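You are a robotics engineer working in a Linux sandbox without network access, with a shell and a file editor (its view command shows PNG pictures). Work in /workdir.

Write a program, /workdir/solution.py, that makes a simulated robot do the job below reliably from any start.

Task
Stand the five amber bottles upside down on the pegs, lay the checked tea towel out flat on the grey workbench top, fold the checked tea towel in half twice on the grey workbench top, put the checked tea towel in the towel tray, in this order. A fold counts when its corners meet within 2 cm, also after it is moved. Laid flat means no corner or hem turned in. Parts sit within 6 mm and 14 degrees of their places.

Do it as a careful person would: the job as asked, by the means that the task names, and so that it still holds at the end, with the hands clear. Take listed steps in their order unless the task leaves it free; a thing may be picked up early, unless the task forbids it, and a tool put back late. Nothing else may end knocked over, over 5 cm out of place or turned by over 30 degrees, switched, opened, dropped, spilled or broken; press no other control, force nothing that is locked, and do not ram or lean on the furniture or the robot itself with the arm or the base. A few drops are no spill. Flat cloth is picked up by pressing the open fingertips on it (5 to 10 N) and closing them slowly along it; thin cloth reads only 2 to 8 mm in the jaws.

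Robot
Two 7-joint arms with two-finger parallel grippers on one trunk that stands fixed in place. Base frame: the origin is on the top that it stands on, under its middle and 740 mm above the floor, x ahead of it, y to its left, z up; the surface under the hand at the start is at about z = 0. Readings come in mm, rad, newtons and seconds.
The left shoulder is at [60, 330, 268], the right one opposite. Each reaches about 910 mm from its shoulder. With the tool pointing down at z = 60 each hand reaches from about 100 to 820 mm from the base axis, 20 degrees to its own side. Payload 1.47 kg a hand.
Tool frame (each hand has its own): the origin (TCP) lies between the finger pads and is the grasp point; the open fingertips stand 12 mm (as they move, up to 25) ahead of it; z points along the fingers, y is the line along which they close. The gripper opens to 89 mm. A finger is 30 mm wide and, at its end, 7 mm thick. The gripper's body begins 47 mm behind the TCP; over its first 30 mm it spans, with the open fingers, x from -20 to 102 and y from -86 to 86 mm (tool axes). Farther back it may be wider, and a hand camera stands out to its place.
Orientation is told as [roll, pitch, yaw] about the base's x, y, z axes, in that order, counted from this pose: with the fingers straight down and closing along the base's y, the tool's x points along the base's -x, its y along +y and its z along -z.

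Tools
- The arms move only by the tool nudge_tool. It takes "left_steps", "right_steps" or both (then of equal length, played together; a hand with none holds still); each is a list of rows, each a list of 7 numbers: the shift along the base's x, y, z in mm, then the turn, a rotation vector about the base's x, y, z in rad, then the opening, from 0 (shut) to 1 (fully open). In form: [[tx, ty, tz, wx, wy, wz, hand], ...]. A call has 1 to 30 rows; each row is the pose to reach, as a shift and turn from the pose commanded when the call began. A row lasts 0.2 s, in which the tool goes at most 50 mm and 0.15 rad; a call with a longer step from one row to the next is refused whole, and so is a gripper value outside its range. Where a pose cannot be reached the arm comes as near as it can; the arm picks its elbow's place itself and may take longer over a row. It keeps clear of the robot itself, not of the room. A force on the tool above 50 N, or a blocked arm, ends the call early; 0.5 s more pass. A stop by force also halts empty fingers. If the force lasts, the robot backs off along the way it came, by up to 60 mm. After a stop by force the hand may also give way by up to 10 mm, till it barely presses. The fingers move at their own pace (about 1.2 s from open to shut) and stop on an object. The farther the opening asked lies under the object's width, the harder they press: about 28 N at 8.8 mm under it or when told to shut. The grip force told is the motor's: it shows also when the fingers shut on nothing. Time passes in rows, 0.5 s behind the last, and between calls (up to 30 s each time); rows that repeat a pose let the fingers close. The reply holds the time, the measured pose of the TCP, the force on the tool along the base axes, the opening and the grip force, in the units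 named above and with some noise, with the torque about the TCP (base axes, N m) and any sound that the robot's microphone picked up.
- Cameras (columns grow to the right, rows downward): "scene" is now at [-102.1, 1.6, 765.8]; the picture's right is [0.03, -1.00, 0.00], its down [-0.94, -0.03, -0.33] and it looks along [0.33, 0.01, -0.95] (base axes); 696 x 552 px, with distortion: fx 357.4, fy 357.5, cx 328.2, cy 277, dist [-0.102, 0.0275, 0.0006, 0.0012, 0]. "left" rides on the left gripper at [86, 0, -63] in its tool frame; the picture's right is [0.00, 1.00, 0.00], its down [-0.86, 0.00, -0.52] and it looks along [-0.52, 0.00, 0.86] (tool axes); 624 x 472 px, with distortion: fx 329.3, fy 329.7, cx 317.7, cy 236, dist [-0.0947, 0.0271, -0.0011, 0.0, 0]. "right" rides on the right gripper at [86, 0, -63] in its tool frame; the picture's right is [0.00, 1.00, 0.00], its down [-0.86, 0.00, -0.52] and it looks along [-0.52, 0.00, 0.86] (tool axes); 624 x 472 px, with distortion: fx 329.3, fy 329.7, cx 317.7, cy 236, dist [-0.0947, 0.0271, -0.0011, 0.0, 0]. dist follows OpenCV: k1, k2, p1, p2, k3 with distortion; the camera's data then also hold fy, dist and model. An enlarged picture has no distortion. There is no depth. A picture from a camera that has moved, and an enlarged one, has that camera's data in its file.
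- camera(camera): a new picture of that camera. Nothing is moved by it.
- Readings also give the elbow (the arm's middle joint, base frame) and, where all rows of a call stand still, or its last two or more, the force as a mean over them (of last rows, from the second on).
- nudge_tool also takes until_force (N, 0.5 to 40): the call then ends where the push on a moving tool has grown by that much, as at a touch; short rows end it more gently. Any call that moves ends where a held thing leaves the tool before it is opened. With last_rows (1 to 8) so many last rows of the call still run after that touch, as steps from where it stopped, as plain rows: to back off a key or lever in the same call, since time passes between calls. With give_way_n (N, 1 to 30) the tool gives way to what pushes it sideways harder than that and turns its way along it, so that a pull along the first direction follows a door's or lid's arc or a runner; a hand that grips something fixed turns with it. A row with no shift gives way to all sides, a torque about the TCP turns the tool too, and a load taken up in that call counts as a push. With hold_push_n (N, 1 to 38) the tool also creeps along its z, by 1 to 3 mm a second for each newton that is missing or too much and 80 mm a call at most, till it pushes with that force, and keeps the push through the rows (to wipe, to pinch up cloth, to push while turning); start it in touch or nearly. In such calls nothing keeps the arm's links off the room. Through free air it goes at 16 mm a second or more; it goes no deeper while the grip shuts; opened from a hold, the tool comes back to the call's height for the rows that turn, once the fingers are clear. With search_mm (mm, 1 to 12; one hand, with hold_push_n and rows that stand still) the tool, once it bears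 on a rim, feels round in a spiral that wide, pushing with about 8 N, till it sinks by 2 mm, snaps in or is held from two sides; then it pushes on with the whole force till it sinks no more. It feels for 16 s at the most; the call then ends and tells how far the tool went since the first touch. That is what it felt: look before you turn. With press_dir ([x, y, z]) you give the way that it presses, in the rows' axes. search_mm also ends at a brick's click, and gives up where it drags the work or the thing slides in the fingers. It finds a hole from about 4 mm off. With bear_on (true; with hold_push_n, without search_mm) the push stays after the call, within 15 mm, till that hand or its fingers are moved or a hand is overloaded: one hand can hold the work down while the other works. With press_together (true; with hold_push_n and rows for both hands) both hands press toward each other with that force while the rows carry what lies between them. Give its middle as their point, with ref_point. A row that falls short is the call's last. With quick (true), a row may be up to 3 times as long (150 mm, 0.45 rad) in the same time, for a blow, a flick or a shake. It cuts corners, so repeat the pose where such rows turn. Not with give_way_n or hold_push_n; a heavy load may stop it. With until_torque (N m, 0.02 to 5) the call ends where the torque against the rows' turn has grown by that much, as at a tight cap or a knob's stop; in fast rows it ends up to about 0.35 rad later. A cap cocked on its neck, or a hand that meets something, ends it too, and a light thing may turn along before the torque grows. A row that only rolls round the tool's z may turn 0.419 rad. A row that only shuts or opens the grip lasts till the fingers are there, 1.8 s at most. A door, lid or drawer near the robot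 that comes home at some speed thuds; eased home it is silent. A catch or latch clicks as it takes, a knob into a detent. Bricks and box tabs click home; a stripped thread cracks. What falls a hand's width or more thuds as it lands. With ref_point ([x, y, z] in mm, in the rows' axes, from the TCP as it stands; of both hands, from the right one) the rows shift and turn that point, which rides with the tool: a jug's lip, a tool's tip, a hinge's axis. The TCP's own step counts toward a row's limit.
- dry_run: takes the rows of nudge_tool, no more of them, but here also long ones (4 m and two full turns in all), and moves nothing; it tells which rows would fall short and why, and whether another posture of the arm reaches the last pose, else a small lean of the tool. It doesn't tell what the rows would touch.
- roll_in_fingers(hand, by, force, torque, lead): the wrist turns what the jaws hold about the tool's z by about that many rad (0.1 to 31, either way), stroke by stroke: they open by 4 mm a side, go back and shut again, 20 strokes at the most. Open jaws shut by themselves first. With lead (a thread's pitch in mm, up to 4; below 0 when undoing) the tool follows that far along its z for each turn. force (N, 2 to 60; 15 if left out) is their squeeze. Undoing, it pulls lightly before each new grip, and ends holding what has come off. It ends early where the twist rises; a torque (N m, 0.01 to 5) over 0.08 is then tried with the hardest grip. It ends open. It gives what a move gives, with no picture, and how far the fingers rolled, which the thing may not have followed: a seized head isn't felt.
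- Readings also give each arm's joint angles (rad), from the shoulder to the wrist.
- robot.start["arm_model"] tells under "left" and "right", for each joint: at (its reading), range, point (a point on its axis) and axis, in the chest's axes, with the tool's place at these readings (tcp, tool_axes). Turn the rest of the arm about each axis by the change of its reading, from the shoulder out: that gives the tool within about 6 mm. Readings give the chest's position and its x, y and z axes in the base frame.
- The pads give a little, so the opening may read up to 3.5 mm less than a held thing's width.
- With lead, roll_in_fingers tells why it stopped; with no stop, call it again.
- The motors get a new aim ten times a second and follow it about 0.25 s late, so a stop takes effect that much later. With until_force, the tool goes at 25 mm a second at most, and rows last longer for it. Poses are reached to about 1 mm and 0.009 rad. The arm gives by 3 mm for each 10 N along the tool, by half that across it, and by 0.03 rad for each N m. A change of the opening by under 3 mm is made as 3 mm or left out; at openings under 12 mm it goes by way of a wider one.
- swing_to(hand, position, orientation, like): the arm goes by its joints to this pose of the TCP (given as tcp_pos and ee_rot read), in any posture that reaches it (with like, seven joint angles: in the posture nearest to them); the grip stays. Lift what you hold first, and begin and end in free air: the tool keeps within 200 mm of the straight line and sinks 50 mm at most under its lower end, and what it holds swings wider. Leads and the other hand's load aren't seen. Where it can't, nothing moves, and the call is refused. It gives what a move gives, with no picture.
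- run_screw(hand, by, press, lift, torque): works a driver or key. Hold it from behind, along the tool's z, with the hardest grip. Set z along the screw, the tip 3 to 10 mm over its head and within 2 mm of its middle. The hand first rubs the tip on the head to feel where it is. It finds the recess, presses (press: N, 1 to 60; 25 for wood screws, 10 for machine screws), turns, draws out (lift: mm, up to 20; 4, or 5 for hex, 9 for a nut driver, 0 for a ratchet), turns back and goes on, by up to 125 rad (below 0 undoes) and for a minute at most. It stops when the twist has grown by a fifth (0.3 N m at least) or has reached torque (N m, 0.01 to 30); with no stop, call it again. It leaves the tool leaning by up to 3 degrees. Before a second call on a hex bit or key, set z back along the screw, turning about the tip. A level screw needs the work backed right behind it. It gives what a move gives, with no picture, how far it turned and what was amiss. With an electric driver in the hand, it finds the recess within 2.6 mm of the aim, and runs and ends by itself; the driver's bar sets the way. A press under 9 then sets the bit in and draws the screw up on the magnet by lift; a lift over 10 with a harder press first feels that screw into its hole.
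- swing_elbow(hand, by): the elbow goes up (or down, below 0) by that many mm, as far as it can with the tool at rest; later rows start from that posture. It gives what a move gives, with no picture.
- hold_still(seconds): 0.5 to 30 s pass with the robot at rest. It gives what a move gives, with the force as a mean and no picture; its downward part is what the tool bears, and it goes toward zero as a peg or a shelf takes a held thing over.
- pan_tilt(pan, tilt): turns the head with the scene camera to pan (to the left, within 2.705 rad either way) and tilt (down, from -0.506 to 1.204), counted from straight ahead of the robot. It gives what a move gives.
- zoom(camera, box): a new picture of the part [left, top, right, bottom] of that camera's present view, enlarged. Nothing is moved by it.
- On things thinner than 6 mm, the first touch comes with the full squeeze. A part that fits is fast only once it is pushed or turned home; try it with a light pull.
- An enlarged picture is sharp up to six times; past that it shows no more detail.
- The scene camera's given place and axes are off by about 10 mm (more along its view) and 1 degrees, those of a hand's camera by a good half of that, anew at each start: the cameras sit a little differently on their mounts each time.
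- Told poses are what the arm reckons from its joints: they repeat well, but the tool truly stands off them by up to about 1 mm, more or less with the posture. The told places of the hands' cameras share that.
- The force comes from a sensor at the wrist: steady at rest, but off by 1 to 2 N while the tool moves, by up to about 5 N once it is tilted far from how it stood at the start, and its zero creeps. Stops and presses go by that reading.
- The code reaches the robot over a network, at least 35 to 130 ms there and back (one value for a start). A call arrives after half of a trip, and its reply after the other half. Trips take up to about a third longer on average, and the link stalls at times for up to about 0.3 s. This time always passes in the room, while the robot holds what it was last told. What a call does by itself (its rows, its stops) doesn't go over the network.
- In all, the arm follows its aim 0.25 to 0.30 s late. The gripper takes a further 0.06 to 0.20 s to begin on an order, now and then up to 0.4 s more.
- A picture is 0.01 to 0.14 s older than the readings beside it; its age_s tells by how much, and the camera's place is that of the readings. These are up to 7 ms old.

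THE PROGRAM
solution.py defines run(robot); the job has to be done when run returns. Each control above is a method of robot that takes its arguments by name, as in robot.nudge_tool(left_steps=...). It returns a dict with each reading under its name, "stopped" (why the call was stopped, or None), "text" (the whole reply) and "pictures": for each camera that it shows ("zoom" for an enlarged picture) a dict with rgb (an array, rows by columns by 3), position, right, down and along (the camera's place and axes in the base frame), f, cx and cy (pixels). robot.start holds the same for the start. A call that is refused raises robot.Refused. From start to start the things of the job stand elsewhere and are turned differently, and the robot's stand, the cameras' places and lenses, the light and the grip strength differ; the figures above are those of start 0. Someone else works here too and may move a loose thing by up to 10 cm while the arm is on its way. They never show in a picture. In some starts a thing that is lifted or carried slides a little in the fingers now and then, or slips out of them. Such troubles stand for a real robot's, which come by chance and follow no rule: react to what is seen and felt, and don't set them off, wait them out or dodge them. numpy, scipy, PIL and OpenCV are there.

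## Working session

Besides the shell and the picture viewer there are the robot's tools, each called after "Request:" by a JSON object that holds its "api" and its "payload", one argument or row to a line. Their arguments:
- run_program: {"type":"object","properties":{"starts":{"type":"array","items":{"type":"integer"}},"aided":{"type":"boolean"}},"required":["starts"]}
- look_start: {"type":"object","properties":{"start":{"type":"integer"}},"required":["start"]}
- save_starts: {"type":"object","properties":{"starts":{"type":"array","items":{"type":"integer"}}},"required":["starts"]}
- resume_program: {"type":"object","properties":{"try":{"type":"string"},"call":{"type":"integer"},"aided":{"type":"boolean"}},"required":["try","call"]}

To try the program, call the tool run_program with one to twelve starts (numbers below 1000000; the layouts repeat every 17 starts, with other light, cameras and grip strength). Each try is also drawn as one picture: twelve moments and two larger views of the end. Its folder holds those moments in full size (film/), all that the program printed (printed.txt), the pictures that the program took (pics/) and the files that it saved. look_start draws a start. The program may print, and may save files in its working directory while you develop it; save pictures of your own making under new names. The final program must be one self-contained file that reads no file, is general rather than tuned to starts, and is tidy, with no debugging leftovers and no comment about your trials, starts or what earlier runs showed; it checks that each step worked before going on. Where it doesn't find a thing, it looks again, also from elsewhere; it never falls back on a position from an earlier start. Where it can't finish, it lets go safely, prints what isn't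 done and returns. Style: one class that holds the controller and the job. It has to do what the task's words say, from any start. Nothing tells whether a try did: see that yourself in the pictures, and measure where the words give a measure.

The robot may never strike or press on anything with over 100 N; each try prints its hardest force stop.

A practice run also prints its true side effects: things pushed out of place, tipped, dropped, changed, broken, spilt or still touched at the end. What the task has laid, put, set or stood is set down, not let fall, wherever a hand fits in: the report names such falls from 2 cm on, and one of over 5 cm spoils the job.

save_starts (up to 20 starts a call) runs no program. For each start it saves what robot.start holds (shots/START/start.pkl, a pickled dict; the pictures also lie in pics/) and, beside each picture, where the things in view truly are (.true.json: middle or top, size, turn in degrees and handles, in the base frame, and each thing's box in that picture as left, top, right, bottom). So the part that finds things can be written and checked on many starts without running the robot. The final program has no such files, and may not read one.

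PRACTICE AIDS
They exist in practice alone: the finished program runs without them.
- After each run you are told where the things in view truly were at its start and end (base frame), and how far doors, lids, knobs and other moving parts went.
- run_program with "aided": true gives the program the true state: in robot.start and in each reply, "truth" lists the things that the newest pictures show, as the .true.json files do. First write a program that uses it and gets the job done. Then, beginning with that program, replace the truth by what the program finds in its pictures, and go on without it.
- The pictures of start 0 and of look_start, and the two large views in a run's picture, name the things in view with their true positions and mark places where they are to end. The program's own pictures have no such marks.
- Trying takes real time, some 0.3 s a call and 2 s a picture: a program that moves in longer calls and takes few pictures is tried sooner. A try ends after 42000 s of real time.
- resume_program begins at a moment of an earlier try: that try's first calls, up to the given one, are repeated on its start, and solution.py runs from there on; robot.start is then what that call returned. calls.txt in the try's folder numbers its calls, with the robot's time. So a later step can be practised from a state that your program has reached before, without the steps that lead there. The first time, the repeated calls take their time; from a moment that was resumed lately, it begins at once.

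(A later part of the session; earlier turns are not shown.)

```bash
cd /workdir; grep -n "^   \(P \|STATE\|state\|aim\|push\)\|take_hem.*nudge" runs/033_start77/log.txt | sed 's/\[-\?[0-9.]*, -\?[0-9.]*, -\?[0-9.]*\] F\[[^]]*\]//g; s/ q\[[^]]*\]//g' | cut -c1-230 | tail -75
```

```text
30:   state 2 [[136, 24], [296, -17], [554, 109], [213, 250]] [164.6, 287.3, 368.2, 239.0] [16.1, -0.2, 195.6, 14.8]
31:   STATE 0
74:   P short [[550, -86, -2], [509, -107, 430], [521, 171, 422], [550, 187, 38]] [542, 183, 415] 9.9 [544, -114, 415] 2.8
83:   state 2 [[91, -127], [539, -82], [490, 227], [103, 181]] [450.0, 312.1, 390.5, 308.4] [6.4, 5.0, 3.4, 1.7]
88:   P stroked [[537, -77, 1], [88, -119, 1], [102, 179, 1], [497, 233, 8]] [476, 212, 2] 16.1 [525, -65, 2] 16.1
94:   state 2 [[95, -125], [543, -79], [500, 234], [101, 186]] [450.2, 316.2, 401.9, 311.2] [5.1, 2.8, 1.8, 2.5]
95:   STATE 1
98:   push [-32.6, 2.4] -32.67
104:   push [15.4, 16.38] 0.0
107:   P above [[547, -112, 3], [96, -113, 1], [96, 198, 7], [536, 190, 21]] [537, 171, 45] 80.3 [537, -91, 45] 80.3
111:#83 take_hem nudge t=164.6 r19 stopped in row 3 (left hand): the force on the tool changed by as much as was asked; the commanded pose now lies on the row's line, as far along as th l[544.0, 175.8, 52.4] w1.9 r[545.1, -94.6, 5
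113:   P gripped [[541, -115, 42], [98, -111, 1], [99, 198, 7], [538, 201, 42]] [532, 176, 30] 1.9 [533, -95, 30] 1.9
116:   P hang [[583, -122, 432], [567, -119, -22], [576, 190, -20], [584, 193, 429]] [590, 168, 419] 1.9 [590, -102, 420] 1.9
119:   P drawn [[107, -120, 45], [528, -120, 6], [524, 192, 1], [104, 193, 42]] [97, 168, 34] 1.9 [95, -102, 32] 1.9
127:   state 2 [[75, -124], [533, -118], [529, 198], [73, 191]] [458.6, 315.6, 456.3, 314.5] [1.5, -0.8, 5.9, 0.6]
132:   P stroked [[72, -123, 1], [530, -120, 1], [526, 192, 0], [71, 189, 1]] [516, 182, 2] 15.5 [519, -102, 3] 16.1
138:   state 2 [[75, -124], [534, -118], [530, 198], [74, 190]] [459.0, 316.2, 456.1, 314.1] [1.5, -0.2, 5.5, 0.6]
139:   STATE 2
142:   push [-8.16, -2.6] 0.0
148:   push [10.4, 14.4] 0.0
154:   push [6.4, 15.4] 0.0
157:   P above [[91, -115, 1], [547, -122, 4], [547, 187, -11], [99, 197, 1]] [538, 167, 44] 80.3 [537, -95, 45] 79.7
161:#118 take_hem nudge t=229.6 r11  l[543.0, 172.7, 51.6] w11.5 r[543.6, -99.6, 51.4] w1.9
163:   P gripped [[95, -111, 1], [538, -127, 40], [540, 188, 35], [106, 201, 1]] [531, 173, 30] 11.5 [532, -99, 30] 1.9
167:   aim [267.37, 258.0] [6.58, 17.86] 8.4
170:   P over [[257, -108, 1], [274, -118, 29], [281, 193, 25], [266, 203, 1]] [276, 178, 15] 12.1 [277, -92, 14] 1.9
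179:   state 3 [[262, -118], [494, -116], [491, 203], [255, 203]] [231.2, 318.6, 236.1, 321.5] [1.1, 3.4, -0.5, 11.7]
180:   STATE 3
188:   P turned [[227, 152, 1], [214, 147, 2], [526, 147, 16], [538, 138, 1]] [502, 33, -7] 80.9 [249, 33, -7] 81.5
196:   state 4 [[218, -76], [546, -71], [540, 156], [217, 148]] [328.0, 226.5, 323.0, 224.2] [4.4, -1.8, 3.3, 0.6]
197:   STATE 4
200:   push [3.4, 3.4] 0.0
206:   push [13.22, 14.6] 0.0
212:   push [17.4, 17.97] 0.0
215:   P above [[244, 154, 1], [233, 151, 2], [547, 149, 11], [552, 138, -11]] [539, 128, 47] 80.3 [541, -38, 50] 80.0
219:#158 take_hem nudge t=301.9 r19 stopped in row 3 (right hand): the force on the tool changed by as much as was asked; the commanded pose now lies on the row's line, as far along as t l[543.5, 135.4, 52.3] w2.8 r[545.0, -52.5, 
221:   P gripped [[249, 149, 1], [239, 146, 2], [538, 152, 43], [541, 138, 47]] [532, 132, 31] 2.8 [534, -43, 34] 2.8
225:   aim [343.0, 348.0] [16.3, 20.29] -6.07
228:   P over [[350, 149, 1], [339, 144, 3], [360, 145, 30], [359, 130, 37]] [364, 124, 18] 2.8 [372, -48, 21] 2.8
237:   state 5 [[349, -81], [511, -79], [508, 150], [341, 148]] [161.4, 228.6, 167.5, 229.7] [5.3, 2.5, 2.0, 2.4]
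238:   STATE 5
243:   P turned [[466, -87, 1], [477, -84, 1], [478, -82, 2], [477, -69, 15]] [394, 31, -6] 81.2 [470, -255, 294] 21.7
256:   push [-52.76, -48.65] 0.0
262:   push [18.28, 16.4] 0.0
265:   P above [[529, -87, 1], [540, -83, 1], [542, -82, 1], [541, -69, 15]] [538, 106, 47] 80.3 [541, -51, 50] 80.0
269:#193 take_hem nudge t=366.5 r16 stopped in row 3 (left hand): the force on the tool changed by as much as was asked; the commanded pose now lies on the row's line, as far along as th l[544.5, 113.9, 51.6] w4.3 r[545.1, -66.6, 
271:   P gripped [[541, -83, 1], [552, -78, 1], [530, -85, 23], [538, -69, 39]] [533, 110, 30] 4.3 [534, -57, 32] 1.9
275:   P hang3 [[280, 478, 20], [283, 488, 30], [255, 301, 182], [258, 317, 199]] [252, 492, 187] 4.3 [255, 328, 191] 1.9
278:   P down [[434, 447, 5], [443, 448, 5], [460, 304, 19], [462, 320, 36]] [454, 497, 25] 4.3 [459, 331, 28] 1.9
288:   state 6 [[328, 321], [474, 313], [484, 530], [322, 534]] [146.0, 218.1, 162.4, 213.4] [16.5, 4.7, -1.4, 3.3]
289:   STATE 6
```

```bash
cd /workdir; cat dev/v.py dev/fl.py | head -80; cat src/b_arm.py | sed -n 1,109p
```

```text
import sys
args=sys.argv[1:]; sys.argv=['x']
exec(open('/workdir/dev/fl.py').read().split('\nif __name__')[0])
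run=args[0]; x0,x1,dy0,dy1=map(int,args[2].split(',')); ims=[];names=[]
for a in args[3:]:
    k,ns=a.split(':'); k=int(k); T=shots(run,k); e,y=lane(run,k); j=mkjob(k)
    for n in ns.split(','):
        t=[t for t in T if t['n']==int(n)][0]; ims.append(ortho(mk(j,t),y+dy0,y+dy1,x0,x1,1,0.5)); names.append(f'{k}#{n}')
save(ims,int(args[1]),1900//int(args[1]),names=names)
"""fl.py run caller nth starts: towel pictures of a caller with outline, corners and truth"""
exec(open('/workdir/dev/tm.py').read().split("if __name__")[0])
import re
def lane(run,k):
    l=[x for x in open(f'/workdir/runs/{run}_start{k}/log.txt') if x.startswith('   bench')][0]; return float(l.split()[1]), float(l.split()[-1])
def truth(t):
    c=[x for x in t['truth'] if 'checked' in x['name'] and 'own_corners' in x]
    return np.array(c[0]['own_corners']) if c else None
def panel(run,k,t,g,sheet=False,x0=100,x1=620,hw=260):
    j=mkjob(k); e,y=lane(run,k); y=int(y); p=plan_view(mk(j,t)); tw=towel_view(p,g,e); im=draw(p,tw,y,sheet,x0,x1,hw); c=truth(t)
    if c is not None:
        for i,q in enumerate(c): cv2.putText(im,str(i),(int(y+hw-1-q[1])-5,int(x1-1-q[0])+5),0,.7,(255,0,255) if q[2]<30 else (0,255,255),2)
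    return im
def grey_of(run,k):
    T=shots(run,k); return bench_grey(mk(mkjob(k),[t for t in T if t['tag']=='survey_bench'][0]))
if __name__=='__main__':
    run=sys.argv[1]; ims=[]; names=[]
    for a in sys.argv[4:]:
        k,ns=a.split(':'); k=int(k); T=shots(run,k); g=grey_of(run,k)
        for n in ns.split(','):
            t=[t for t in T if t['n']==int(n)][0]; sh=sys.argv[3]=='s'; ims.append(panel(run,k,t,g,sh,20 if sh else 100)); names.append(f'{k}#{n}')
    save(ims,int(sys.argv[2]),min(520,1900//int(sys.argv[2])),names=names)


# ---------------------------------------------------------------- the arm and the room that it needs

def arm_pose(arm, joints):
    """The tool's place and axes, and each joint's place and axis."""
    axes, shift, places, ways = np.eye(3), np.zeros(3), [], []
    for point, axis, step in zip(arm["point"], arm["axis"], turn(arm["axis"] * (joints - arm["at"])[:, None])):
        places.append(axes @ point + shift)
        ways.append(axes @ axis)
        shift, axes = shift + axes @ (point - step @ point), axes @ step
    return axes @ arm["tcp"] + shift, axes @ arm["tool_axes"], np.array(places), np.array(ways)


def arm_follow(arm, joints, place, axes):
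    """The nearest joint angles for a tool pose, and how far they miss it."""
    for _ in range(40):
        tcp, tool, places, ways = arm_pose(arm, joints)
        miss = np.r_[(place - tcp) / 300, turn_vector(axes @ tool.T)]
        if norm(miss) < 3e-3:
            break
        slope = np.vstack([np.cross(ways, tcp - places).T / 300, ways.T])
        step = slope.T @ np.linalg.solve(slope @ slope.T + 1e-3 * np.eye(6), miss)
        joints = joints + step * min(1.0, 0.2 / np.abs(step).max())
    return joints, 300 * norm(miss)


def elbow_room(arm, joints):
    """How many mm the upper arm keeps from the room behind the robot."""
    places, ways = arm_pose(arm, joints)[2:]
    return min(places[2, 0], places[3, 0] - 70 * abs(ways[3, 0])) + 157


def arm_margin(arm, joints):
    """Roughly how many mm a posture keeps from the joint limits, the arm's own column and the room behind it."""
    tcp, tool, places, _ = arm_pose(arm, joints)
    limits = 300 * np.minimum(joints - arm["range"][:, 0], arm["range"][:, 1] - joints).min() - 15
    hand = np.vstack([tcp - np.outer([0, 100, 180, 250], tool[:, 2]), places[5]])
    column = np.minimum(*[segment_distance(hand, places[1], end).min() for end in (places[1] * [1, 1, 0], places[2])])
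    return min(limits, column - 135, elbow_room(arm, joints) - 20)


def usual_posture(hand, place, axes):
    azimuth = heading(place[:2] - BASE[hand])
    twist = (yaw_and_lean(axes)[0] - azimuth) % (2 * PI) - PI
    return np.array([-SIDE[hand] * azimuth, -0.3, 0.0, 2.2, 0.0, 1.3, SIDE[hand] * twist])


def segment_distance(points, start, end):
    way = end - start
    share = np.clip((points - start) @ way / max(way @ way, 1e-9), 0, 1)
    return norm(points - start - share[..., None] * way)


def hand_balls(width):
    """Balls (x, y, z, radius) in tool axes that cover the hand; the first eighteen are the fingers."""
    y = width / 2
    fingers = [(x, side * (y + radius), z - back, radius) for x, z, radius in ((-11, 20, 4), (0, 9, 7), (11, 20, 4))
               for side in (1, -1) for back in (0, 18, 36)]
    pairs = [(0, max(y, 13) + 16, -38, 18), (0, max(y, 13) + 22, -62, 20), (0, 18, -62, 20), (0, 22, -105, 38), (0, 18, -140, 40),
             (82, 8, -66, 20), (94, 8, -78, 20)]
    single = [(-45, 0, -115, 20), (50, 0, -105, 25), (0, 0, -190, 50), (0, 0, -250, 55)]
    return np.array(fingers + [(x, side * y, z, r) for x, y, z, r in pairs for side in (1, -1)] + single, float)


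def clearance(place, axes, width, rack, bottles, cluttered=True):
    """The least gap between the hand and the rack, the bottles (foot, axis) and the top with what may lie on it."""
    balls = hand_balls(width)
    points = place + balls[:, :3] @ axes.T
    tips, frame = rack_frame(rack)
    block = np.abs((points - tips[2]) @ frame + [0, 0, PEG_LENGTH + 15]) - [135, 35, 15]
    gaps = [norm(np.maximum(block, 0))] + [segment_distance(points, t, t - PEG_LENGTH * frame[:, 2]) - PEG_RADIUS for t in tips]
    for foot, axis in bottles:
        gaps.append(segment_distance(points, foot + 8 * axis, foot + 52 * axis) - BOTTLE_RADIUS)
        gaps.append(segment_distance(points, foot + 60 * axis, foot + 88 * axis) - LIP_RADIUS)
    away = norm(points[:, None, :2] - np.array([*tips, *[foot for foot, _ in bottles]])[:, :2]).min(1)
    gaps = np.min(gaps, 0) - balls[:, 3]
    floor = points[:, 2] - balls[:, 3] - np.interp(away, [130, 190], [16, 70]) * cluttered
    return min(gaps[:18].min() + 7, gaps[18:].min(), floor[18:].min())


def grasp_pose(foot, axis, tilt):
    """The hand over a lying bottle's foot, its fingers tilted toward the neck and its camera on that side."""
    axes = tool_axes(heading(axis) + PI, tilt * axis[:2])
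    corner = foot + axis * (6 + 10 * np.tan(tilt)) - 9 * UP
    return corner - axes @ [-14.5, 0, 24.0], axes


def peg_pose(held, tip, along, approach):
    """The hand that stands a held bottle (foot and axis in tool axes) on a peg, pointing toward approach."""
    foot, axis = held
    ahead = np.r_[toward(approach), 0.0]
    across = unit(np.cross(along, ahead))
    closing = unit([0, 1, 0] - axis[1] * axis)
    axes = np.c_[-along, across, np.cross(-along, across)] @ np.c_[axis, closing, np.cross(axis, closing)].T
    return tip + along * (BOTTLE_LENGTH - PEG_LENGTH) - axes @ foot, axes


def arm_balls(arm, joints, width):
    """The places and radii of balls that cover the hand and the arm."""
    tcp, tool, places, _ = arm_pose(arm, joints)
    balls = hand_balls(width)
    links = [np.linspace(start, end, 6) for start, end in ((places[5], places[3]), (places[2], places[1]), (places[1], places[1] * [1, 1, 0]))]
    return np.vstack([tcp + balls[:, :3] @ tool.T, *links]), np.r_[balls[:, 3], np.full(6, 55), np.full(12, 65)]


def arms_gap(arms, joints, widths):
    (left, left_radii), (right, right_radii) = [arm_balls(arms[hand], joints[hand], widths[hand]) for hand in HANDS]
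    return (norm(left[:, None] - right) - left_radii[:, None] - right_radii).min()
```

```bash
cd /workdir; for f in runs/033_start{53,75,93,114,110,77} runs/030_start*; do [ -f $f/log.txt ] || continue; echo "== $f $(grep '^   bench' $f/log.txt)"; grep "^   \(P above\|P gripped\|P hang3\|push\)" $f/log.txt | grep -B3 "hang3" | cut -c1-200; done 2>/dev/null | head -90
```

```text
== runs/033_start53    bench 534.6 -89.31 104.69
   push [19.4, 19.4] 0.0
   P above [[548, -8, 2], [543, -11, 1], [548, -8, 8], [551, -11, 7]] [536, 180, 47] 80.6 [538, 22, 49] 80.6
   P gripped [[538, -8, 43], [535, -11, 37], [537, -9, 47], [539, -11, 48]] [529, 182, 31] 4.6 [531, 17, 32] 4.6
   P hang3 [[261, 259, 203], [261, 256, 196], [259, 258, 207], [261, 256, 208]] [246, 446, 187] 4.6 [256, 285, 191] 4.6
== runs/033_start75    bench 537.6 -113.42 68.58
   push [19.31, 19.4] 0.0
   P above [[551, -42, 2], [546, -43, 1], [545, -47, 5], [551, -44, 5]] [539, 144, 46] 80.0 [541, -13, 50] 80.4
   P gripped [[538, -41, 39], [535, -41, 33], [537, -48, 41], [539, -44, 43]] [532, 147, 30] 4.0 [534, -18, 32] 4.0
   P hang3 [[265, 267, 200], [264, 267, 192], [263, 260, 200], [264, 265, 203]] [271, 452, 187] 4.0 [264, 291, 191] 4.0
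== runs/033_start93    bench 537.6 -241.0 -59.0
   push [21.4, 19.4] 0.0
   P above [[548, -176, 1], [549, -170, 3], [549, -176, 5], [544, -176, 7]] [539, 13, 46] 79.6 [540, -145, 50] 80.0
   P gripped [[537, -177, 37], [539, -170, 41], [539, -177, 44], [537, -176, 43]] [533, 17, 30] 3.1 [534, -149, 34] 4.0
   P hang3 [[213, 183, 195], [213, 190, 199], [212, 183, 202], [211, 184, 200]] [213, 374, 186] 3.1 [212, 211, 190] 4.0
== runs/033_start114    bench 535.6 -119.0 63.0
   push [20.38, 17.4] 0.0
   P above [[545, -56, 1], [551, -50, 2], [546, -55, 7], [545, -49, 9]] [537, 137, 47] 80.1 [538, -22, 49] 80.4
   P gripped [[536, -57, 36], [540, -50, 45], [538, -55, 44], [537, -49, 45]] [530, 138, 30] 4.4 [532, -26, 34] 4.1
   P hang3 [[269, 263, 195], [270, 269, 205], [268, 264, 202], [267, 270, 203]] [253, 454, 187] 4.4 [265, 293, 191] 4.1
== runs/033_start110    bench 533.6 -240.0 -58.0
   push [19.4, 19.33] 0.0
   P above [[545, -176, 2], [542, -156, 16], [541, -164, 1], [538, -177, 3]] [535, 13, 47] 80.3 [538, -144, 50] 80.3
   P gripped [[535, -176, 45], [535, -156, 46], [531, -165, 34], [530, -176, 35]] [528, 17, 30] 4.5 [530, -149, 33] 3.5
   P hang3 [[209, 184, 204], [210, 204, 205], [211, 195, 193], [209, 183, 192]] [210, 373, 187] 4.5 [209, 211, 191] 3.5
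== runs/033_start77    bench 537.6 -149.0 33.0
   push [18.28, 16.4] 0.0
   P above [[529, -87, 1], [540, -83, 1], [542, -82, 1], [541, -69, 15]] [538, 106, 47] 80.3 [541, -51, 50] 80.0
   P gripped [[541, -83, 1], [552, -78, 1], [530, -85, 23], [538, -69, 39]] [533, 110, 30] 4.3 [534, -57, 32] 1.9
   P hang3 [[280, 478, 20], [283, 488, 30], [255, 301, 182], [258, 317, 199]] [252, 492, 187] 4.3 [255, 328, 191] 1.9
== runs/030_start68    bench 536.6 -144.0 38.0
   push [22.4, 19.5] 0.0
   P above [[550, -78, 0], [550, -71, 1], [553, -73, 3], [545, -79, 10]] [539, 111, 47] 80.3 [541, -46, 50] 79.6
   P gripped [[538, -78, 38], [541, -70, 44], [542, -73, 48], [539, -79, 45]] [531, 114, 30] 3.1 [533, -51, 33] 4.3
   P hang3 [[275, 204, 198], [273, 211, 205], [273, 209, 209], [273, 202, 204]] [220, 385, 187] 3.1 [264, 228, 191] 4.3
== runs/030_start69    bench 536.6 -221.0 -39.0
   push [23.13, 21.77] 0.0
   P above [[543, -155, 1], [544, -156, 3], [550, -153, 3], [537, -148, 22]] [538, 34, 46] 80.6 [540, -124, 50] 80.2
   P gripped [[535, -156, 34], [536, -156, 38], [539, -154, 46], [536, -154, 43]] [531, 36, 31] 4.6 [532, -128, 33] 4.2
   P hang3 [[193, 137, 193], [193, 137, 197], [193, 139, 205], [191, 139, 201]] [219, 325, 187] 4.6 [195, 165, 191] 4.2
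== runs/030_start70    bench 532.6 -89.31 104.69
   push [21.4, 17.4] 0.0
   P above [[539, -14, 2], [541, -6, 1], [543, -4, 11], [543, -11, 13]] [534, 177, 47] 80.4 [537, 20, 50] 80.0
   P gripped [[532, -13, 35], [531, -5, 34], [535, -4, 45], [535, -12, 44]] [527, 179, 31] 9.7 [529, 14, 32] 4.0
   P hang3 [[247, 260, 195], [247, 269, 193], [246, 269, 204], [247, 262, 204]] [247, 450, 187] 9.7 [246, 287, 191] 4.0
== runs/030_start71    bench 536.6 -115.0 67.0
== runs/030_start72    bench 535.6 -44.63 111.0
   push [22.17, 22.2] 0.0
   P above [[543, -3, 2], [541, -7, 1], [534, -3, 14], [549, 2, 8]] [536, 186, 47] 80.1 [539, 29, 50] 80.5
   P gripped [[534, -4, 36], [536, -8, 32], [532, -5, 36], [538, 2, 46]] [531, 188, 31] 4.5 [532, 24, 33] 3.8
   P hang3 [[219, 271, 195], [220, 267, 191], [216, 271, 193], [219, 277, 204]] [219, 461, 187] 4.5 [218, 300, 190] 3.8
== runs/030_start73    bench 537.6 -128.0 54.0
   push [23.4, 21.4] 0.0
   P above [[547, -61, 8], [548, -57, 7], [552, -57, 5], [546, -62, 2]] [539, 129, 47] 80.4 [541, -29, 50] 80.4
   P gripped [[538, -62, 45], [539, -57, 44], [540, -57, 44], [538, -62, 38]] [533, 132, 31] 4.4 [534, -33, 34] 4.4
   P hang3 [[250, 259, 202], [251, 263, 201], [252, 263, 202], [252, 258, 196]] [259, 449, 187] 4.4 [252, 288, 191] 4.4
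== runs/030_start74    bench 536.6 -68.04 111.0
== runs/030_start75    bench 537.6 -113.42 68.58
   push [21.38, 21.4] 0.0
   P above [[544, -47, 5], [553, -44, 5], [550, -42, 3], [547, -45, 2]] [539, 145, 47] 80.4 [541, -13, 50] 79.6
   P gripped [[537, -46, 42], [541, -43, 47], [538, -42, 40], [537, -45, 36]] [532, 146, 30] 4.4 [533, -18, 31] 4.4
   P hang3 [[260, 266, 202], [262, 270, 208], [262, 270, 200], [262, 267, 197]] [271, 456, 187] 4.4 [261, 295, 190] 4.4
== runs/030_start76    bench 537.6 -240.0 -58.0
   push [22.4, 21.55] 0.0
   P above [[548, -178, 2], [550, -170, 4], [550, -175, 6], [540, -175, 12]] [539, 13, 47] 80.4 [541, -145, 50] 80.1
   P gripped [[538, -178, 39], [539, -170, 42], [539, -175, 44], [536, -176, 40]] [533, 16, 31] 4.4 [534, -149, 33] 4.4
   P hang3 [[216, 180, 198], [215, 188, 201], [215, 183, 203], [213, 182, 198]] [214, 372, 187] 4.4 [213, 209, 191] 4.4
== runs/030_start77    bench 537.6 -149.0 33.0
   push [21.4, 21.33] 0.0
   P above [[550, -71, 9], [547, -82, 1], [540, -84, 7], [545, -81, 8]] [538, 107, 46] 80.0 [541, -50, 50] 80.0
   P gripped [[541, -73, 42], [539, -81, 36], [537, -85, 39], [539, -81, 41]] [532, 109, 31] 4.3 [534, -56, 32] 4.3
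   P hang3 [[261, 313, 203], [261, 305, 197], [259, 300, 198], [260, 304, 201]] [251, 491, 187] 4.3 [257, 329, 191] 4.3
== runs/030_start82    bench 536.6 -215.0 -33.0
== runs/030_start83    bench 537.6 -41.49 111.0
   push [24.72, 21.44] 0.0
   P above [[546, -7, 1], [546, 3, 2], [550, 2, 4], [536, -5, 12]] [538, 184, 46] 80.4 [541, 28, 51] 80.0
   P gripped [[536, -6, 35], [537, 3, 37], [539, 3, 42], [535, -5, 38]] [532, 188, 30] 4.4 [534, 23, 32] 4.0
   P hang3 [[265, 326, 194], [264, 334, 196], [265, 335, 202], [262, 327, 196]] [269, 516, 186] 4.4 [264, 355, 190] 4.0
```

```bash
cd /workdir; for k in 53 75 93 114 110 77 70 109; do echo "== $k"; grep -B8 -A8 "P stroked" runs/033_start$k/log.txt | grep "^   \(T \|P stroked\|state\|STATE\)\|smooth_corners nudge" | grep -v "smooth_corners nudge" | cut -c1-170; done | head -90; grep -A3 -B5 "P stroked" runs/033_start110/log.txt | cut -c1-330 | head -40
```

```text
== 53
   T [[110, -99, 1], [534, -93, 2], [529, 219, 8], [77, 199, 1]] 0.98 spread 542.3
   state 2 [[97, -104], [539, -94], [534, 224], [76, 204]] [442.6, 318.1, 458.8, 308.7] [11.1, 3.7, 2.7, 3.7]
   P stroked [[111, -99, 1], [535, -92, 1], [533, 221, 0], [77, 200, 1]] [519, 209, 2] 15.6 [525, -68, 2] 15.6
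   T [[111, -99, 1], [535, -93, 2], [531, 221, 6], [77, 199, 1]] 0.99 spread 543.2
   state 2 [[97, -104], [539, -93], [536, 225], [76, 204]] [442.5, 318.2, 460.5, 308.6] [12.0, 1.8, 3.0, 2.6]
   STATE 1
   T [[495, -83, 13], [48, -54, 1], [68, 258, 1], [523, 224, 8]] 1.0 spread 550.4
   state 2 [[49, -56], [506, -88], [521, 226], [67, 261]] [458.0, 314.6, 455.4, 317.6] [1.5, 6.3, -2.4, 2.0]
   P stroked [[524, -111, 13], [79, -72, 1], [104, 239, 1], [558, 197, 6]] [507, 209, 1] 16.0 [491, -68, 2] 16.0
   T [[525, -110, 12], [79, -72, 1], [104, 239, 1], [558, 197, 7]] 1.0 spread 549.4
   state 2 [[81, -73], [537, -116], [555, 200], [103, 242]] [457.8, 316.1, 454.3, 315.6] [0.5, 6.4, -0.7, 2.4]
   STATE 2
== 75
   T [[122, -106, 1], [549, -76, 4], [528, 240, 6], [78, 194, 1]] 0.98 spread 542.9
   state 2 [[111, -110], [556, -75], [535, 243], [83, 194]] [445.7, 318.9, 454.1, 305.0] [12.2, 0.4, 1.4, -1.0]
   P stroked [[122, -106, 1], [552, -75, 4], [530, 240, 0], [78, 194, 1]] [521, 228, 2] 16.0 [531, -59, 3] 16.4
   T [[122, -106, 1], [550, -76, 3], [529, 240, 5], [78, 194, 1]] 0.97 spread 543.8
   state 2 [[111, -110], [556, -76], [535, 243], [83, 194]] [445.5, 319.0, 455.0, 305.4] [11.7, 0.5, 1.8, -1.8]
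   STATE 1
   T [[520, -93, 11], [71, -92, 8], [69, 222, 1], [527, 217, 2]] 1.0 spread 550.9
   state 2 [[72, -93], [532, -98], [529, 217], [72, 222]] [460.2, 315.3, 457.0, 315.1] [1.7, 5.7, 0.4, -0.3]
   P stroked [[534, -102, 1], [76, -94, 8], [74, 219, 1], [531, 214, 0]] [516, 201, 2] 15.6 [518, -82, 2] 16.0
   T [[535, -109, 8], [83, -98, 8], [81, 214, 1], [537, 206, 2]] 1.0 spread 557.2
   state 2 [[84, -98], [542, -108], [538, 207], [85, 215]] [457.7, 315.3, 453.6, 313.2] [1.0, -2.1, 1.2, 0.6]
   STATE 2
== 93
   T [[110, -215, 1], [439, -201, 1], [480, 100, 1], [89, 89, 1]] 0.88 spread 485.9
   state 2 [[98, -216], [499, -215], [517, 101], [91, 90]] [401.2, 316.7, 426.2, 306.0] [10.2, 9.8, 2.2, -0.1]
   P stroked [[120, -232, 1], [473, -219, 0], [503, 91, 1], [117, 78, 1]] [503, 84, 3] 16.4 [484, -199, 2] 16.4
   T [[120, -232, 1], [469, -218, 1], [505, 89, 1], [117, 78, 1]] 0.9 spread 501.3
   state 2 [[117, -233], [529, -232], [541, 88], [122, 80]] [412.2, 319.9, 418.6, 313.3] [4.9, 11.9, 0.7, -0.6]
   STATE 1
   T [[452, -241, 12], [118, -208, 4], [104, 103, 3], [474, 69, 11]] 0.89 spread 489.4
   state 2 [[70, -216], [464, -245], [476, 72], [68, 100]] [394.9, 317.2, 409.5, 316.1] [-1.9, 2.6, -0.8, 2.7]
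   P stroked [[457, -241, 1], [118, -208, 4], [105, 103, 3], [477, 69, 1]] [462, 55, 2] 16.4 [450, -221, 1] 16.4
   T [[454, -241, 9], [118, -208, 4], [104, 103, 3], [476, 70, 3]] 0.89 spread 490.8
   state 2 [[70, -216], [464, -245], [476, 72], [68, 100]] [394.9, 317.4, 409.6, 316.1] [-2.1, 2.8, 0.2, 2.7]
   STATE 1
   T [[68, -219, 1], [522, -217, 3], [528, 96, 1], [70, 96, 1]] 1.0 spread 557.5
   state 2 [[70, -219], [527, -220], [534, 97], [71, 97]] [457.5, 317.6, 462.7, 315.8] [1.2, 3.5, 3.7, 0.8]
   P stroked [[68, -219, 1], [522, -217, 1], [529, 95, 0], [71, 97, 1]] [520, 80, 2] 15.5 [513, -205, 2] 15.5
   T [[68, -219, 1], [522, -217, 3], [527, 97, 1], [71, 97, 1]] 1.0 spread 557.3
   state 2 [[69, -219], [528, -220], [532, 97], [72, 97]] [458.5, 317.5, 460.4, 315.9] [1.3, 4.0, 2.6, 0.5]
   STATE 2
== 114
   T [[540, -121, 4], [91, -80, 1], [118, 208, 1], [535, 194, 4]] 0.91 spread 535.1
   state 2 [[96, -79], [549, -127], [543, 192], [117, 216]] [455.5, 319.5, 426.9, 296.1] [-1.1, 8.2, 5.8, 5.2]
   P stroked [[542, -121, 0], [91, -80, 1], [118, 208, 1], [536, 193, 1]] [529, 176, 2] 16.0 [529, -99, 2] 15.6
   T [[542, -121, 2], [91, -80, 1], [118, 208, 1], [535, 194, 4]] 0.91 spread 536.7
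   state 2 [[95, -80], [550, -127], [543, 192], [117, 216]] [457.6, 319.3, 426.3, 296.4] [-0.7, 8.6, 4.3, 4.4]
   STATE 1
   T [[551, -105, 3], [96, -86, 1], [114, 211, 1], [542, 208, 4]] 0.95 spread 539.3
   state 2 [[98, -86], [556, -109], [546, 210], [115, 216]] [458.2, 318.8, 431.4, 302.6] [-0.5, 4.2, 2.3, 3.3]
   P stroked [[552, -105, 1], [96, -86, 1], [114, 211, 1], [546, 208, 1]] [529, 194, 2] 15.6 [529, -92, 2] 15.6
   T [[552, -105, 2], [96, -86, 1], [114, 211, 1], [544, 209, 4]] 0.96 spread 540.1
   state 2 [[98, -86], [555, -109], [548, 210], [115, 216]] [457.3, 318.3, 433.3, 302.4] [-0.5, 3.7, 2.1, 3.0]
   STATE 1
   T [[66, -95, 1], [521, -69, 9], [506, 240, 9], [52, 219, 1]] 1.0 spread 553.1
   state 2 [[67, -95], [525, -66], [508, 248], [53, 221]] [458.8, 314.4, 456.3, 316.6] [0.4, -2.3, 2.3, 1.0]
   P stroked [[66, -95, 1], [524, -69, 1], [509, 242, 1], [53, 219, 1]] [495, 233, 2] 16.0 [511, -50, 2] 16.0
   T [[66, -95, 1], [522, -69, 6], [508, 241, 7], [53, 219, 1]] 1.0 spread 555.2
   state 2 [[67, -95], [525, -66], [509, 248], [53, 221]] [458.2, 314.9, 456.2, 316.3] [0.6, -1.8, 2.4, 0.9]
   STATE 2
== 110
   T [[107, 48, 14], [548, 111, 7], [556, -201, -8], [114, -190, 6]] 0.93 spread 528.2
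   state 2 [[101, -205], [551, -201], [544, 120], [118, 85]] [449.7, 320.9, 427.4, 290.4] [17.5, 5.9, 3.2, 21.3]
   P stroked [[107, 53, 7], [552, 115, 1], [559, -201, -6], [114, -190, 6]] [527, 104, 2] 16.0 [527, -185, 2] 16.3
   T [[107, 53, 7], [551, 114, 2], [556, -201, -9], [114, -190, 6]] 0.94 spread 532.4
   state 2 [[101, -205], [550, -201], [543, 119], [118, 91]] [448.7, 320.4, 425.9, 295.9] [18.2, 5.6, 1.3, 20.4]
   STATE 1
   T [[506, 96, 1], [102, 87, 35], [113, -219, 3], [497, -207, 9]] 0.93 spread 503.7
   state 2 [[83, -222], [507, -219], [505, 97], [83, 98]] [424.6, 315.5, 422.0, 319.9] [-0.1, 9.4, 1.7, 4.3]
   P stroked [[535, 128, 1], [131, 103, 34], [153, -202, 3], [536, -177, 9]] [491, 80, 2] 16.0 [493, -202, 2] 16.0
   T [[534, 128, 1], [131, 103, 34], [153, -202, 3], [536, -178, 9]] 0.93 spread 504.0
   state 2 [[123, -205], [546, -188], [534, 129], [113, 112]] [423.7, 317.8, 421.8, 316.9] [-0.3, 10.7, 0.7, 3.0]
   STATE 1
   T [[49, 99, 10], [505, 118, 7], [518, -197, 1], [66, -204, 9]] 1.0 spread 554.7
   state 2 [[63, -217], [517, -196], [505, 122], [47, 100]] [455.1, 317.9, 458.6, 318.1] [9.2, 1.2, 1.0, 1.3]
   P stroked [[91, 83, 10], [548, 85, 5], [550, -230, 0], [98, -221, 10]] [490, 105, 0] 16.0 [503, -180, 2] 16.0
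   T [[91, 83, 10], [548, 85, 5], [549, -230, 1], [98, -221, 10]] 1.0 spread 554.8
   state 2 [[93, -234], [549, -230], [544, 89], [91, 84]] [456.1, 319.8, 453.5, 318.1] [9.4, 2.6, -0.0, 1.3]
   STATE 1
   T [[508, 121, 1], [49, 95, 1], [64, -219, 2], [516, -186, 5]] 1.0 spread 559.2
   state 2 [[66, -221], [521, -196], [507, 122], [49, 97]] [456.6, 318.0, 458.3, 319.1] [0.1, 7.6, 1.2, 1.4]
   P stroked [[536, 150, 1], [79, 112, 1], [101, -202, 2], [552, -158, 5]] [492, 106, 2] 16.0 [507, -180, 2] 16.0
   T [[535, 150, 1], [78, 112, 1], [101, -202, 2], [552, -158, 3]] 1.0 spread 558.8
   state 2 [[102, -203], [554, -167], [535, 151], [79, 114]] [453.7, 318.0, 457.8, 317.9] [-0.1, 5.7, 0.0, 0.4]
   STATE 2
== 77
   state 2 [[101, -205], [551, -201], [544, 120], [118, 85]] [449.7, 320.9, 427.4, 290.4] [17.5, 5.9, 3.2, 21.3]
#90 smooth_corners nudge t=191.2 r17  l[484.4, 60.6, 40.2][-0.002, 0.005, 3.136] F[0.2, 0.0, 0.2] w16.0 q[0.37, 0.4, 0.2, 2.11, -0.14, 0.63, 0.66] r[492.3, -142.5, 40.7][-0.001, 0.002, -3.138] F[0.2, 0.0, 0.1] w16.3 q[0.14, 0.33, 0.26, 2.24, -0.15, 0.59, 0.52]
#91 smooth_corners nudge t=194.8 r28  l[526.3, 105.3, 29.4][0.002, -0.004, -3.136] F[0.1, 0.0, 0.2] w16.0 q[0.28, 0.47, 0.17, 2.05, -0.13, 0.64, 0.54] r[525.5, -185.7, 28.6][0.002, -0.007, 3.136] F[0.3, -0.1, 0.1] w16.3 q[0.08, 0.4, 0.22, 2.17, -0.15, 0.6, 0.42]
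#92 smooth_corners nudge t=196.1 r10  l[527.4, 104.2, 26.9][0.003, 0.002, -3.138] F[-1.6, 1.0, 8.9] w16.0 q[0.28, 0.48, 0.17, 2.05, -0.13, 0.63, 0.54] r[526.6, -185.1, 27.0][0.001, -0.003, 3.136] F[-2.0, -0.6, 9.8] w16.3 q[0.08, 0.4, 0.22, 2.16, -0.16, 0.59, 0.42]
#93 _peek camer t=196.1 r3  
   P stroked [[107, 53, 7], [552, 115, 1], [559, -201, -6], [114, -190, 6]] [527, 104, 2] 16.0 [527, -185, 2] 16.3
#94 ascend nudge t=198.3 r12  l[525.9, 105.0, 200.8][0.002, -0.004, -3.138] F[0.1, 0.1, -0.3] w16.0 q[0.26, 0.19, 0.21, 1.9, -0.04, 1.07, 0.48] r[525.4, -185.7, 201.2][0.001, -0.002, 3.136] F[0.2, 0.0, -0.2] w16.3 q[0.04, 0.09, 0.26, 2.02, -0.03, 1.04, 0.33]
#95 attempt_swing swing t=201.0 r8  r[469.8, -348.5, 320.4][-0.002, 0.004, -1.946] F[0.3, -0.1, 0.1] w16.3 q[-0.08, -0.23, 0.03, 2.02, 0.01, 1.35, -1.25]
#96 attempt_swing swing t=203.5 r7  l[470.1, 231.9, 320.1][-0.004, -0.002, 1.946] F[0.2, 0.0, -0.2] w16.0 q[0.23, -0.2, 0.01, 1.99, -0.0, 1.35, -0.96]
--
   state 2 [[83, -222], [507, -219], [505, 97], [83, 98]] [424.6, 315.5, 422.0, 319.9] [-0.1, 9.4, 1.7, 4.3]
#117 smooth_corners nudge t=244.4 r19  l[446.8, 39.6, 41.9][-0.005, -0.005, -3.136] F[0.1, 0.1, 0.0] w16.0 q[0.4, 0.36, 0.25, 2.18, -0.15, 0.62, 0.76] r[449.3, -160.7, 40.5][0.0, -0.002, 3.138] F[0.0, 0.4, 0.0] w16.0 q[0.05, 0.22, 0.35, 2.41, -0.14, 0.53, 0.52]
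#118 smooth_corners nudge t=248.1 r38  l[489.9, 81.2, 28.4][0.0, 0.005, 3.138] F[0.0, -0.1, -0.2] w16.0 q[0.31, 0.42, 0.21, 2.14, -0.16, 0.59, 0.63] r[491.7, -203.5, 29.2][0.0, -0.002, 3.136] F[0.0, -0.1, 0.0] w16.0 q[-0.02, 0.31, 0.29, 2.32, -0.17, 0.54, 0.41]
#119 smooth_corners nudge t=249.4 r17  l[490.6, 80.4, 26.5][0.002, 0.007, 3.136] F[-1.8, 1.3, 9.4] w16.0 q[0.32, 0.42, 0.21, 2.14, -0.16, 0.59, 0.64] r[492.9, -202.5, 27.0][-0.004, 0.0, 3.14] F[-1.8, -0.1, 8.1] w16.0 q[-0.02, 0.32, 0.29, 2.32, -0.17, 0.53, 0.41]
#120 _peek camer t=249.4 r4  
   P stroked [[535, 128, 1], [131, 103, 34], [153, -202, 3], [536, -177, 9]] [491, 80, 2] 16.0 [493, -202, 2] 16.0
#121 ascend nudge t=251.5 r16  l[489.5, 81.4, 200.3][0.0, -0.007, 3.14] F[0.5, 0.2, -0.1] w16.0 q[0.28, 0.12, 0.26, 1.98, -0.03, 1.05, 0.55] r[491.3, -203.1, 200.9][-0.002, 0.0, 3.138] F[0.6, -0.1, 0.2] w16.0 q[-0.05, -0.04, 0.33, 2.16, 0.02, 1.01, 0.28]
#122 attempt_swing swing t=254.1 r8  l[469.7, 232.7, 320.0][-0.002, 0.002, 1.941] F[0.5, -0.1, 0.1] w16.0 q[0.23, -0.2, 0.0, 1.99, 0.0, 1.35, -0.97]
#123 attempt_swing swing t=256.7 r8  r[470.3, -348.2, 321.2][0.002, 0.0, -1.937] F[0.1, 0.1, 0.2] w16.0 q[-0.04, -0.23, -0.0, 2.02, -0.0, 1.35, -1.25]
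--
   state 2 [[63, -217], [517, -196], [505, 122], [47, 100]] [455.1, 317.9, 458.6, 318.1] [9.2, 1.2, 1.0, 1.3]
#148 smooth_corners nudge t=304.9 r14  l[447.3, 62.6, 40.6][0.0, 0.002, 3.141] F[0.3, 0.0, 0.3] w16.0 q[0.33, 0.33, 0.27, 2.24, -0.15, 0.59, 0.72] r[459.4, -138.5, 40.3][0.002, 0.004, -3.14] F[0.3, -0.1, 0.2] w16.0 q[0.12, 0.26, 0.32, 2.35, -0.16, 0.55, 0.56]
#149 smooth_corners nudge t=308.5 r28  l[489.7, 105.9, 28.5][0.0, 0.0, 3.141] F[0.4, -0.1, -0.1] w16.0 q[0.25, 0.39, 0.23, 2.18, -0.16, 0.58, 0.59] r[501.1, -180.3, 28.9][-0.005, -0.007, -3.141] F[0.1, 0.3, 0.2] w16.0 q[0.04, 0.35, 0.28, 2.25, -0.16, 0.56, 0.44]
#150 smooth_corners nudge t=309.8 r13  l[489.5, 105.4, 25.2][0.0, 0.0, 3.141] F[-3.4, 2.2, 9.0] w16.0 q[0.25, 0.4, 0.22, 2.18, -0.16, 0.57, 0.6] r[502.9, -179.7, 26.9][-0.005, -0.002, 3.142] F[-2.0, -0.4, 9.0] w16.0 q[0.04, 0.36, 0.27, 2.25, -0.17, 0.56, 0.45]
#151 _peek camer t=309.8 r2  
   P stroked [[91, 83, 10], [548, 85, 5], [550, -230, 0], [98, -221, 10]] [490, 105, 0] 16.0 [503, -180, 2] 16.0
#152 ascend nudge t=311.9 r12  l[489.4, 106.2, 200.5][0.002, 0.002, 3.141] F[0.4, 0.3, 0.3] w16.0 q[0.22, 0.08, 0.27, 2.04, -0.02, 1.03, 0.5] r[501.5, -180.6, 200.9][0.002, 0.0, -3.14] F[0.3, 0.0, 0.3] w16.0 q[0.01, 0.02, 0.32, 2.1, -0.01, 1.02, 0.33]
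#153 attempt_swing swing t=314.6 r10  r[469.8, -348.6, 320.3][0.002, 0.0, -1.937] F[0.2, 0.1, 0.1] w16.0 q[-0.1, -0.24, 0.04, 2.02, 0.01, 1.35, -1.26]
#154 attempt_swing swing t=317.1 r8  l[470.6, 231.9, 320.3][0.002, -0.003, 1.941] F[0.1, 0.3, 0.1] w16.0 q[0.22, -0.19, 0.01, 1.98, 0.0, 1.36, -0.97]
--
   state 2 [[66, -221], [521, -196], [507, 122], [49, 97]] [456.6, 318.0, 458.3, 319.1] [0.1, 7.6, 1.2, 1.4]
#175 smooth_corners nudge t=360.3 r22  l[448.4, 62.2, 40.9][0.004, 0.001, 3.136] F[0.2, 0.2, 0.2] w16.0 q[0.33, 0.33, 0.26, 2.24, -0.15, 0.59, 0.7] r[463.1, -138.2, 40.4][0.002, -0.002, 3.138] F[0.3, 0.1, 0.2] w16.0 q[0.11, 0.27, 0.33, 2.33, -0.16, 0.56, 0.57]
#176 smooth_corners nudge t=363.9 r26  l[491.2, 106.1, 29.2][-0.003, -0.004, -3.14] F[0.2, 0.1, 0.4] w16.0 q[0.26, 0.39, 0.22, 2.18, -0.16, 0.59, 0.59] r[506.5, -180.3, 29.4][0.002, -0.002, -3.136] F[0.4, 0.2, 0.2] w16.0 q[0.04, 0.36, 0.28, 2.24, -0.18, 0.57, 0.45]
#177 smooth_corners nudge t=365.2 r13  l[492.0, 105.5, 26.5][-0.005, 0.0, -3.138] F[-1.7, 1.5, 8.0] w16.0 q[0.26, 0.4, 0.22, 2.17, -0.16, 0.58, 0.6] r[506.8, -179.6, 26.8][-0.002, 0.0, -3.135] F[-1.5, 0.3, 7.8] w16.0 q[0.04, 0.37, 0.28, 2.24, -0.18, 0.56, 0.45]
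#178 _peek camer t=365.2 r3  
   P stroked [[536, 150, 1], [79, 112, 1], [101, -202, 2], [552, -158, 5]] [492, 106, 2] 16.0 [507, -180, 2] 16.0
#179 ascend nudge t=367.6 r13  l[490.9, 106.0, 201.8][0.002, 0.002, -3.138] F[0.4, 0.1, 0.1] w16.0 q[0.22, 0.08, 0.26, 2.03, -0.02, 1.03, 0.5] r[505.8, -180.2, 201.5][0.002, -0.001, -3.136] F[0.2, -0.1, 0.2] w16.0 q[0.0, 0.03, 0.32, 2.08, -0.01, 1.03, 0.33]
#180 attempt_swing swing t=370.2 r8  r[470.2, -348.7, 320.7][0.005, 0.0, -1.942] F[0.4, 0.2, 0.2] w16.0 q[-0.04, -0.24, -0.0, 2.02, -0.0, 1.35, -1.24]
#181 attempt_swing swing t=372.7 r7  l[469.9, 232.2, 320.2][0.002, -0.002, 1.941] F[0.4, -0.1, 0.0] w16.0 q[0.23, -0.19, 0.0, 1.98, 0.0, 1.36, -0.96]
```

```bash
cd /workdir; for k in 118 111; do echo "== $k"; grep "^   \(state\|STATE\|TROUBLE\)" runs/032_start$k/log.txt | cut -c1-170; done; ls dev
```

```text
== 118
   state 2 [[135, 23], [293, -18], [538, 113], [209, 253]] [164.0, 277.4, 356.9, 241.5] [16.0, -0.1, 183.2, 15.3]
   STATE 0
   TROUBLE a pose was out of reach
   state 2 [[349, -80], [517, -93], [413, 201], [278, 150]] [169.3, 312.0, 145.2, 240.6] [45.2, 39.3, 3.9, 5.8]
   STATE 0
   state 2 [[100, -81], [546, -76], [544, 247], [100, 200]] [446.6, 323.7, 446.3, 281.6] [28.9, 0.7, 24.7, 12.1]
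   STATE 1
   state 2 [[44, -90], [500, -108], [511, 206], [57, 228]] [456.0, 314.7, 454.2, 317.9] [0.2, 13.8, -1.1, 21.3]
   STATE 1
   state 2 [[41, -80], [494, -120], [519, 196], [65, 237]] [454.0, 317.0, 456.1, 317.9] [16.9, 2.2, 16.8, 1.4]
   STATE 1
   state 2 [[76, -90], [499, -92], [503, 225], [77, 230]] [422.6, 316.3, 425.2, 320.2] [0.1, 6.2, 3.3, 1.2]
   STATE 0
   state 2 [[87, -105], [540, -78], [505, 237], [94, 201]] [454.3, 316.9, 412.7, 306.6] [5.4, 3.3, 20.2, -0.5]
   STATE 1
   state 2 [[75, -88], [499, -90], [503, 226], [80, 231]] [424.8, 316.5, 422.9, 319.2] [1.8, 4.0, 4.8, -0.8]
   STATE 1
   state 2 [[64, -90], [518, -61], [500, 255], [45, 229]] [455.2, 316.8, 456.0, 320.3] [2.1, 0.8, 20.8, -0.5]
   STATE 1
   state 2 [[76, -89], [501, -94], [504, 223], [80, 230]] [424.6, 317.0, 424.1, 318.9] [0.4, 2.8, 1.0, 0.4]
   STATE 0
   state 2 [[103, -40], [547, -86], [505, 229], [77, 192]] [446.5, 318.3, 429.6, 233.6] [10.5, 17.1, 19.8, 15.8]
   STATE 1
   state 2 [[61, -89], [518, -79], [515, 235], [62, 229]] [457.5, 314.4, 452.7, 318.0] [0.5, 4.8, 2.6, 15.5]
   STATE 1
   state 2 [[65, -101], [520, -69], [500, 247], [45, 218]] [455.9, 316.6, 456.1, 320.5] [4.2, 0.1, 15.4, 0.5]
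   STATE 1
   state 2 [[77, -91], [500, -93], [501, 225], [77, 229]] [422.9, 317.3, 424.1, 319.8] [-0.3, 3.9, 1.0, 0.9]
   STATE 0
   state 2 [[115, 11], [543, -114], [535, 211], [162, 260]] [445.9, 325.8, 375.8, 253.1] [14.3, 19.2, 13.6, 1.7]
   STATE 1
   state 2 [[74, -78], [499, -104], [518, 210], [96, 241]] [426.0, 315.4, 422.5, 319.4] [1.5, 4.3, 2.7, 0.1]
   STATE 1
   state 2 [[67, -88], [517, -91], [530, 226], [63, 232]] [450.4, 316.9, 466.5, 320.1] [1.3, 1.0, 16.6, 2.6]
   STATE 1
   state 2 [[43, -85], [497, -111], [517, 205], [62, 234]] [454.7, 316.6, 456.0, 319.5] [0.1, 2.9, 2.2, 13.3]
   STATE 0
   TROUBLE a pose was out of reach
   state 2 [[43, -85], [497, -110], [517, 205], [62, 234]] [455.0, 316.5, 456.1, 319.4] [-0.5, 2.9, 1.9, 13.3]
   STATE 1
== 111
   state 2 [[134, 24], [293, -18], [546, 110], [212, 253]] [164.3, 283.5, 364.1, 241.4] [16.3, 0.2, 191.6, 15.3]
   STATE 0
   state 2 [[89, -115], [537, -153], [552, 166], [96, 191]] [449.5, 318.6, 457.2, 306.1] [3.6, 4.4, 15.9, 6.8]
   STATE 1
   state 2 [[66, -128], [523, -99], [507, 217], [53, 189]] [458.1, 315.9, 454.4, 317.2] [2.4, -0.5, 4.2, 14.7]
   STATE 1
   state 2 [[67, -126], [525, -119], [518, 199], [62, 192]] [458.0, 317.8, 456.4, 318.7] [0.7, 2.7, 12.6, 0.8]
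   STATE 1
   state 2 [[45, -126], [504, -129], [508, 188], [54, 192]] [458.5, 317.5, 454.2, 317.9] [2.4, 2.3, 2.5, 12.2]
   STATE 0
   TROUBLE a pose was out of reach
   state 2 [[46, -126], [504, -129], [508, 189], [53, 192]] [458.6, 317.8, 455.0, 317.9] [3.6, 2.7, 2.7, 12.5]
   STATE 1
   TROUBLE the towel's edge was missed
   state 2 [[90, -131], [551, -127], [535, 189], [95, 187]] [460.1, 316.3, 440.0, 318.1] [3.5, 3.6, 2.7, 12.5]
   STATE 1
   state 2 [[49, -125], [504, -150], [515, 168], [62, 189]] [456.7, 318.3, 453.8, 314.1] [1.7, 4.0, 10.3, 1.6]
   STATE 1
   state 2 [[46, -125], [504, -125], [508, 191], [54, 191]] [458.0, 315.8, 454.6, 316.3] [2.3, 3.0, 2.4, 12.2]
   STATE 0
   TROUBLE stopped in row 5 (right hand): the arm was blocked (arm near the robot's body); the commanded pose is now the measured one
   state 2 [[46, -125], [504, -125], [508, 191], [53, 191]] [457.7, 315.9, 455.0, 316.1] [2.3, 2.9, 3.4, 11.7]
   STATE 1
   state 2 [[67, -127], [523, -114], [514, 204], [60, 188]] [456.9, 317.5, 453.8, 314.6] [1.6, 3.1, 10.3, 0.3]
   STATE 1
   state 2 [[49, -129], [505, -136], [513, 182], [58, 187]] [456.2, 318.1, 454.6, 316.1] [0.9, 2.7, 2.0, 12.1]
   STATE 1
   state 2 [[86, -126], [508, -126], [506, 191], [83, 191]] [422.1, 317.0, 423.0, 316.9] [2.0, 3.0, 10.1, -0.9]
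   STATE 0
   state 2 [[91, -117], [540, -134], [539, 185], [89, 186]] [449.6, 319.3, 450.0, 302.7] [-3.6, 4.8, 12.2, 7.9]
   STATE 1
   state 2 [[49, -123], [506, -149], [521, 168], [67, 194]] [458.1, 317.4, 455.1, 318.0] [-0.2, 0.8, 2.6, 12.5]
   STATE 1
   state 2 [[64, -127], [521, -130], [524, 188], [67, 192]] [457.3, 318.0, 456.8, 318.5] [1.1, 1.9, 9.2, 0.9]
   STATE 2
   TROUBLE the towel's edge was missed
   state 3 [[100, -132], [554, -125], [540, 188], [94, 188]] [453.9, 313.9, 445.9, 320.2] [0.9, 3.7, 12.0, 2.4]
   STATE 1
   state 2 [[82, -123], [506, -127], [508, 190], [84, 192]] [424.2, 317.8, 424.1, 316.0] [-0.6, 2.7, 3.1, -0.9]
   STATE 1
   state 2 [[66, -126], [523, -128], [523, 189], [67, 192]] [456.6, 317.3, 456.5, 318.1] [1.0, 1.3, 9.6, 0.6]
   STATE 2
   state 3 [[250, -137], [475, -142], [486, 177], [260, 184]] [225.7, 319.3, 225.6, 321.0] [0.1, 1.3, 0.0, 0.8]
   STATE 3
base.py
cl.py
e1.py
e10.py
e11.py
e2.py
e3.py
e4.py
e5.py
e6.py
e7.py
e8.py
e9.py
ev.sh
f_cloth_020.py
fit.py
fl.py
head021.pkl
kin.py
lay.py
lays.py
lg.sh
mk.py
mock.py
mont.py
off.py
orth.py
p.sh
pins.py
pins2.py
pn.py
raw.py
rough.py
sq.py
src_024
src_024b
src_025
src_029
src_030
src_031
src_032
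src_033
sub.py
tag.py
tm.py
v.py
vt.py
```

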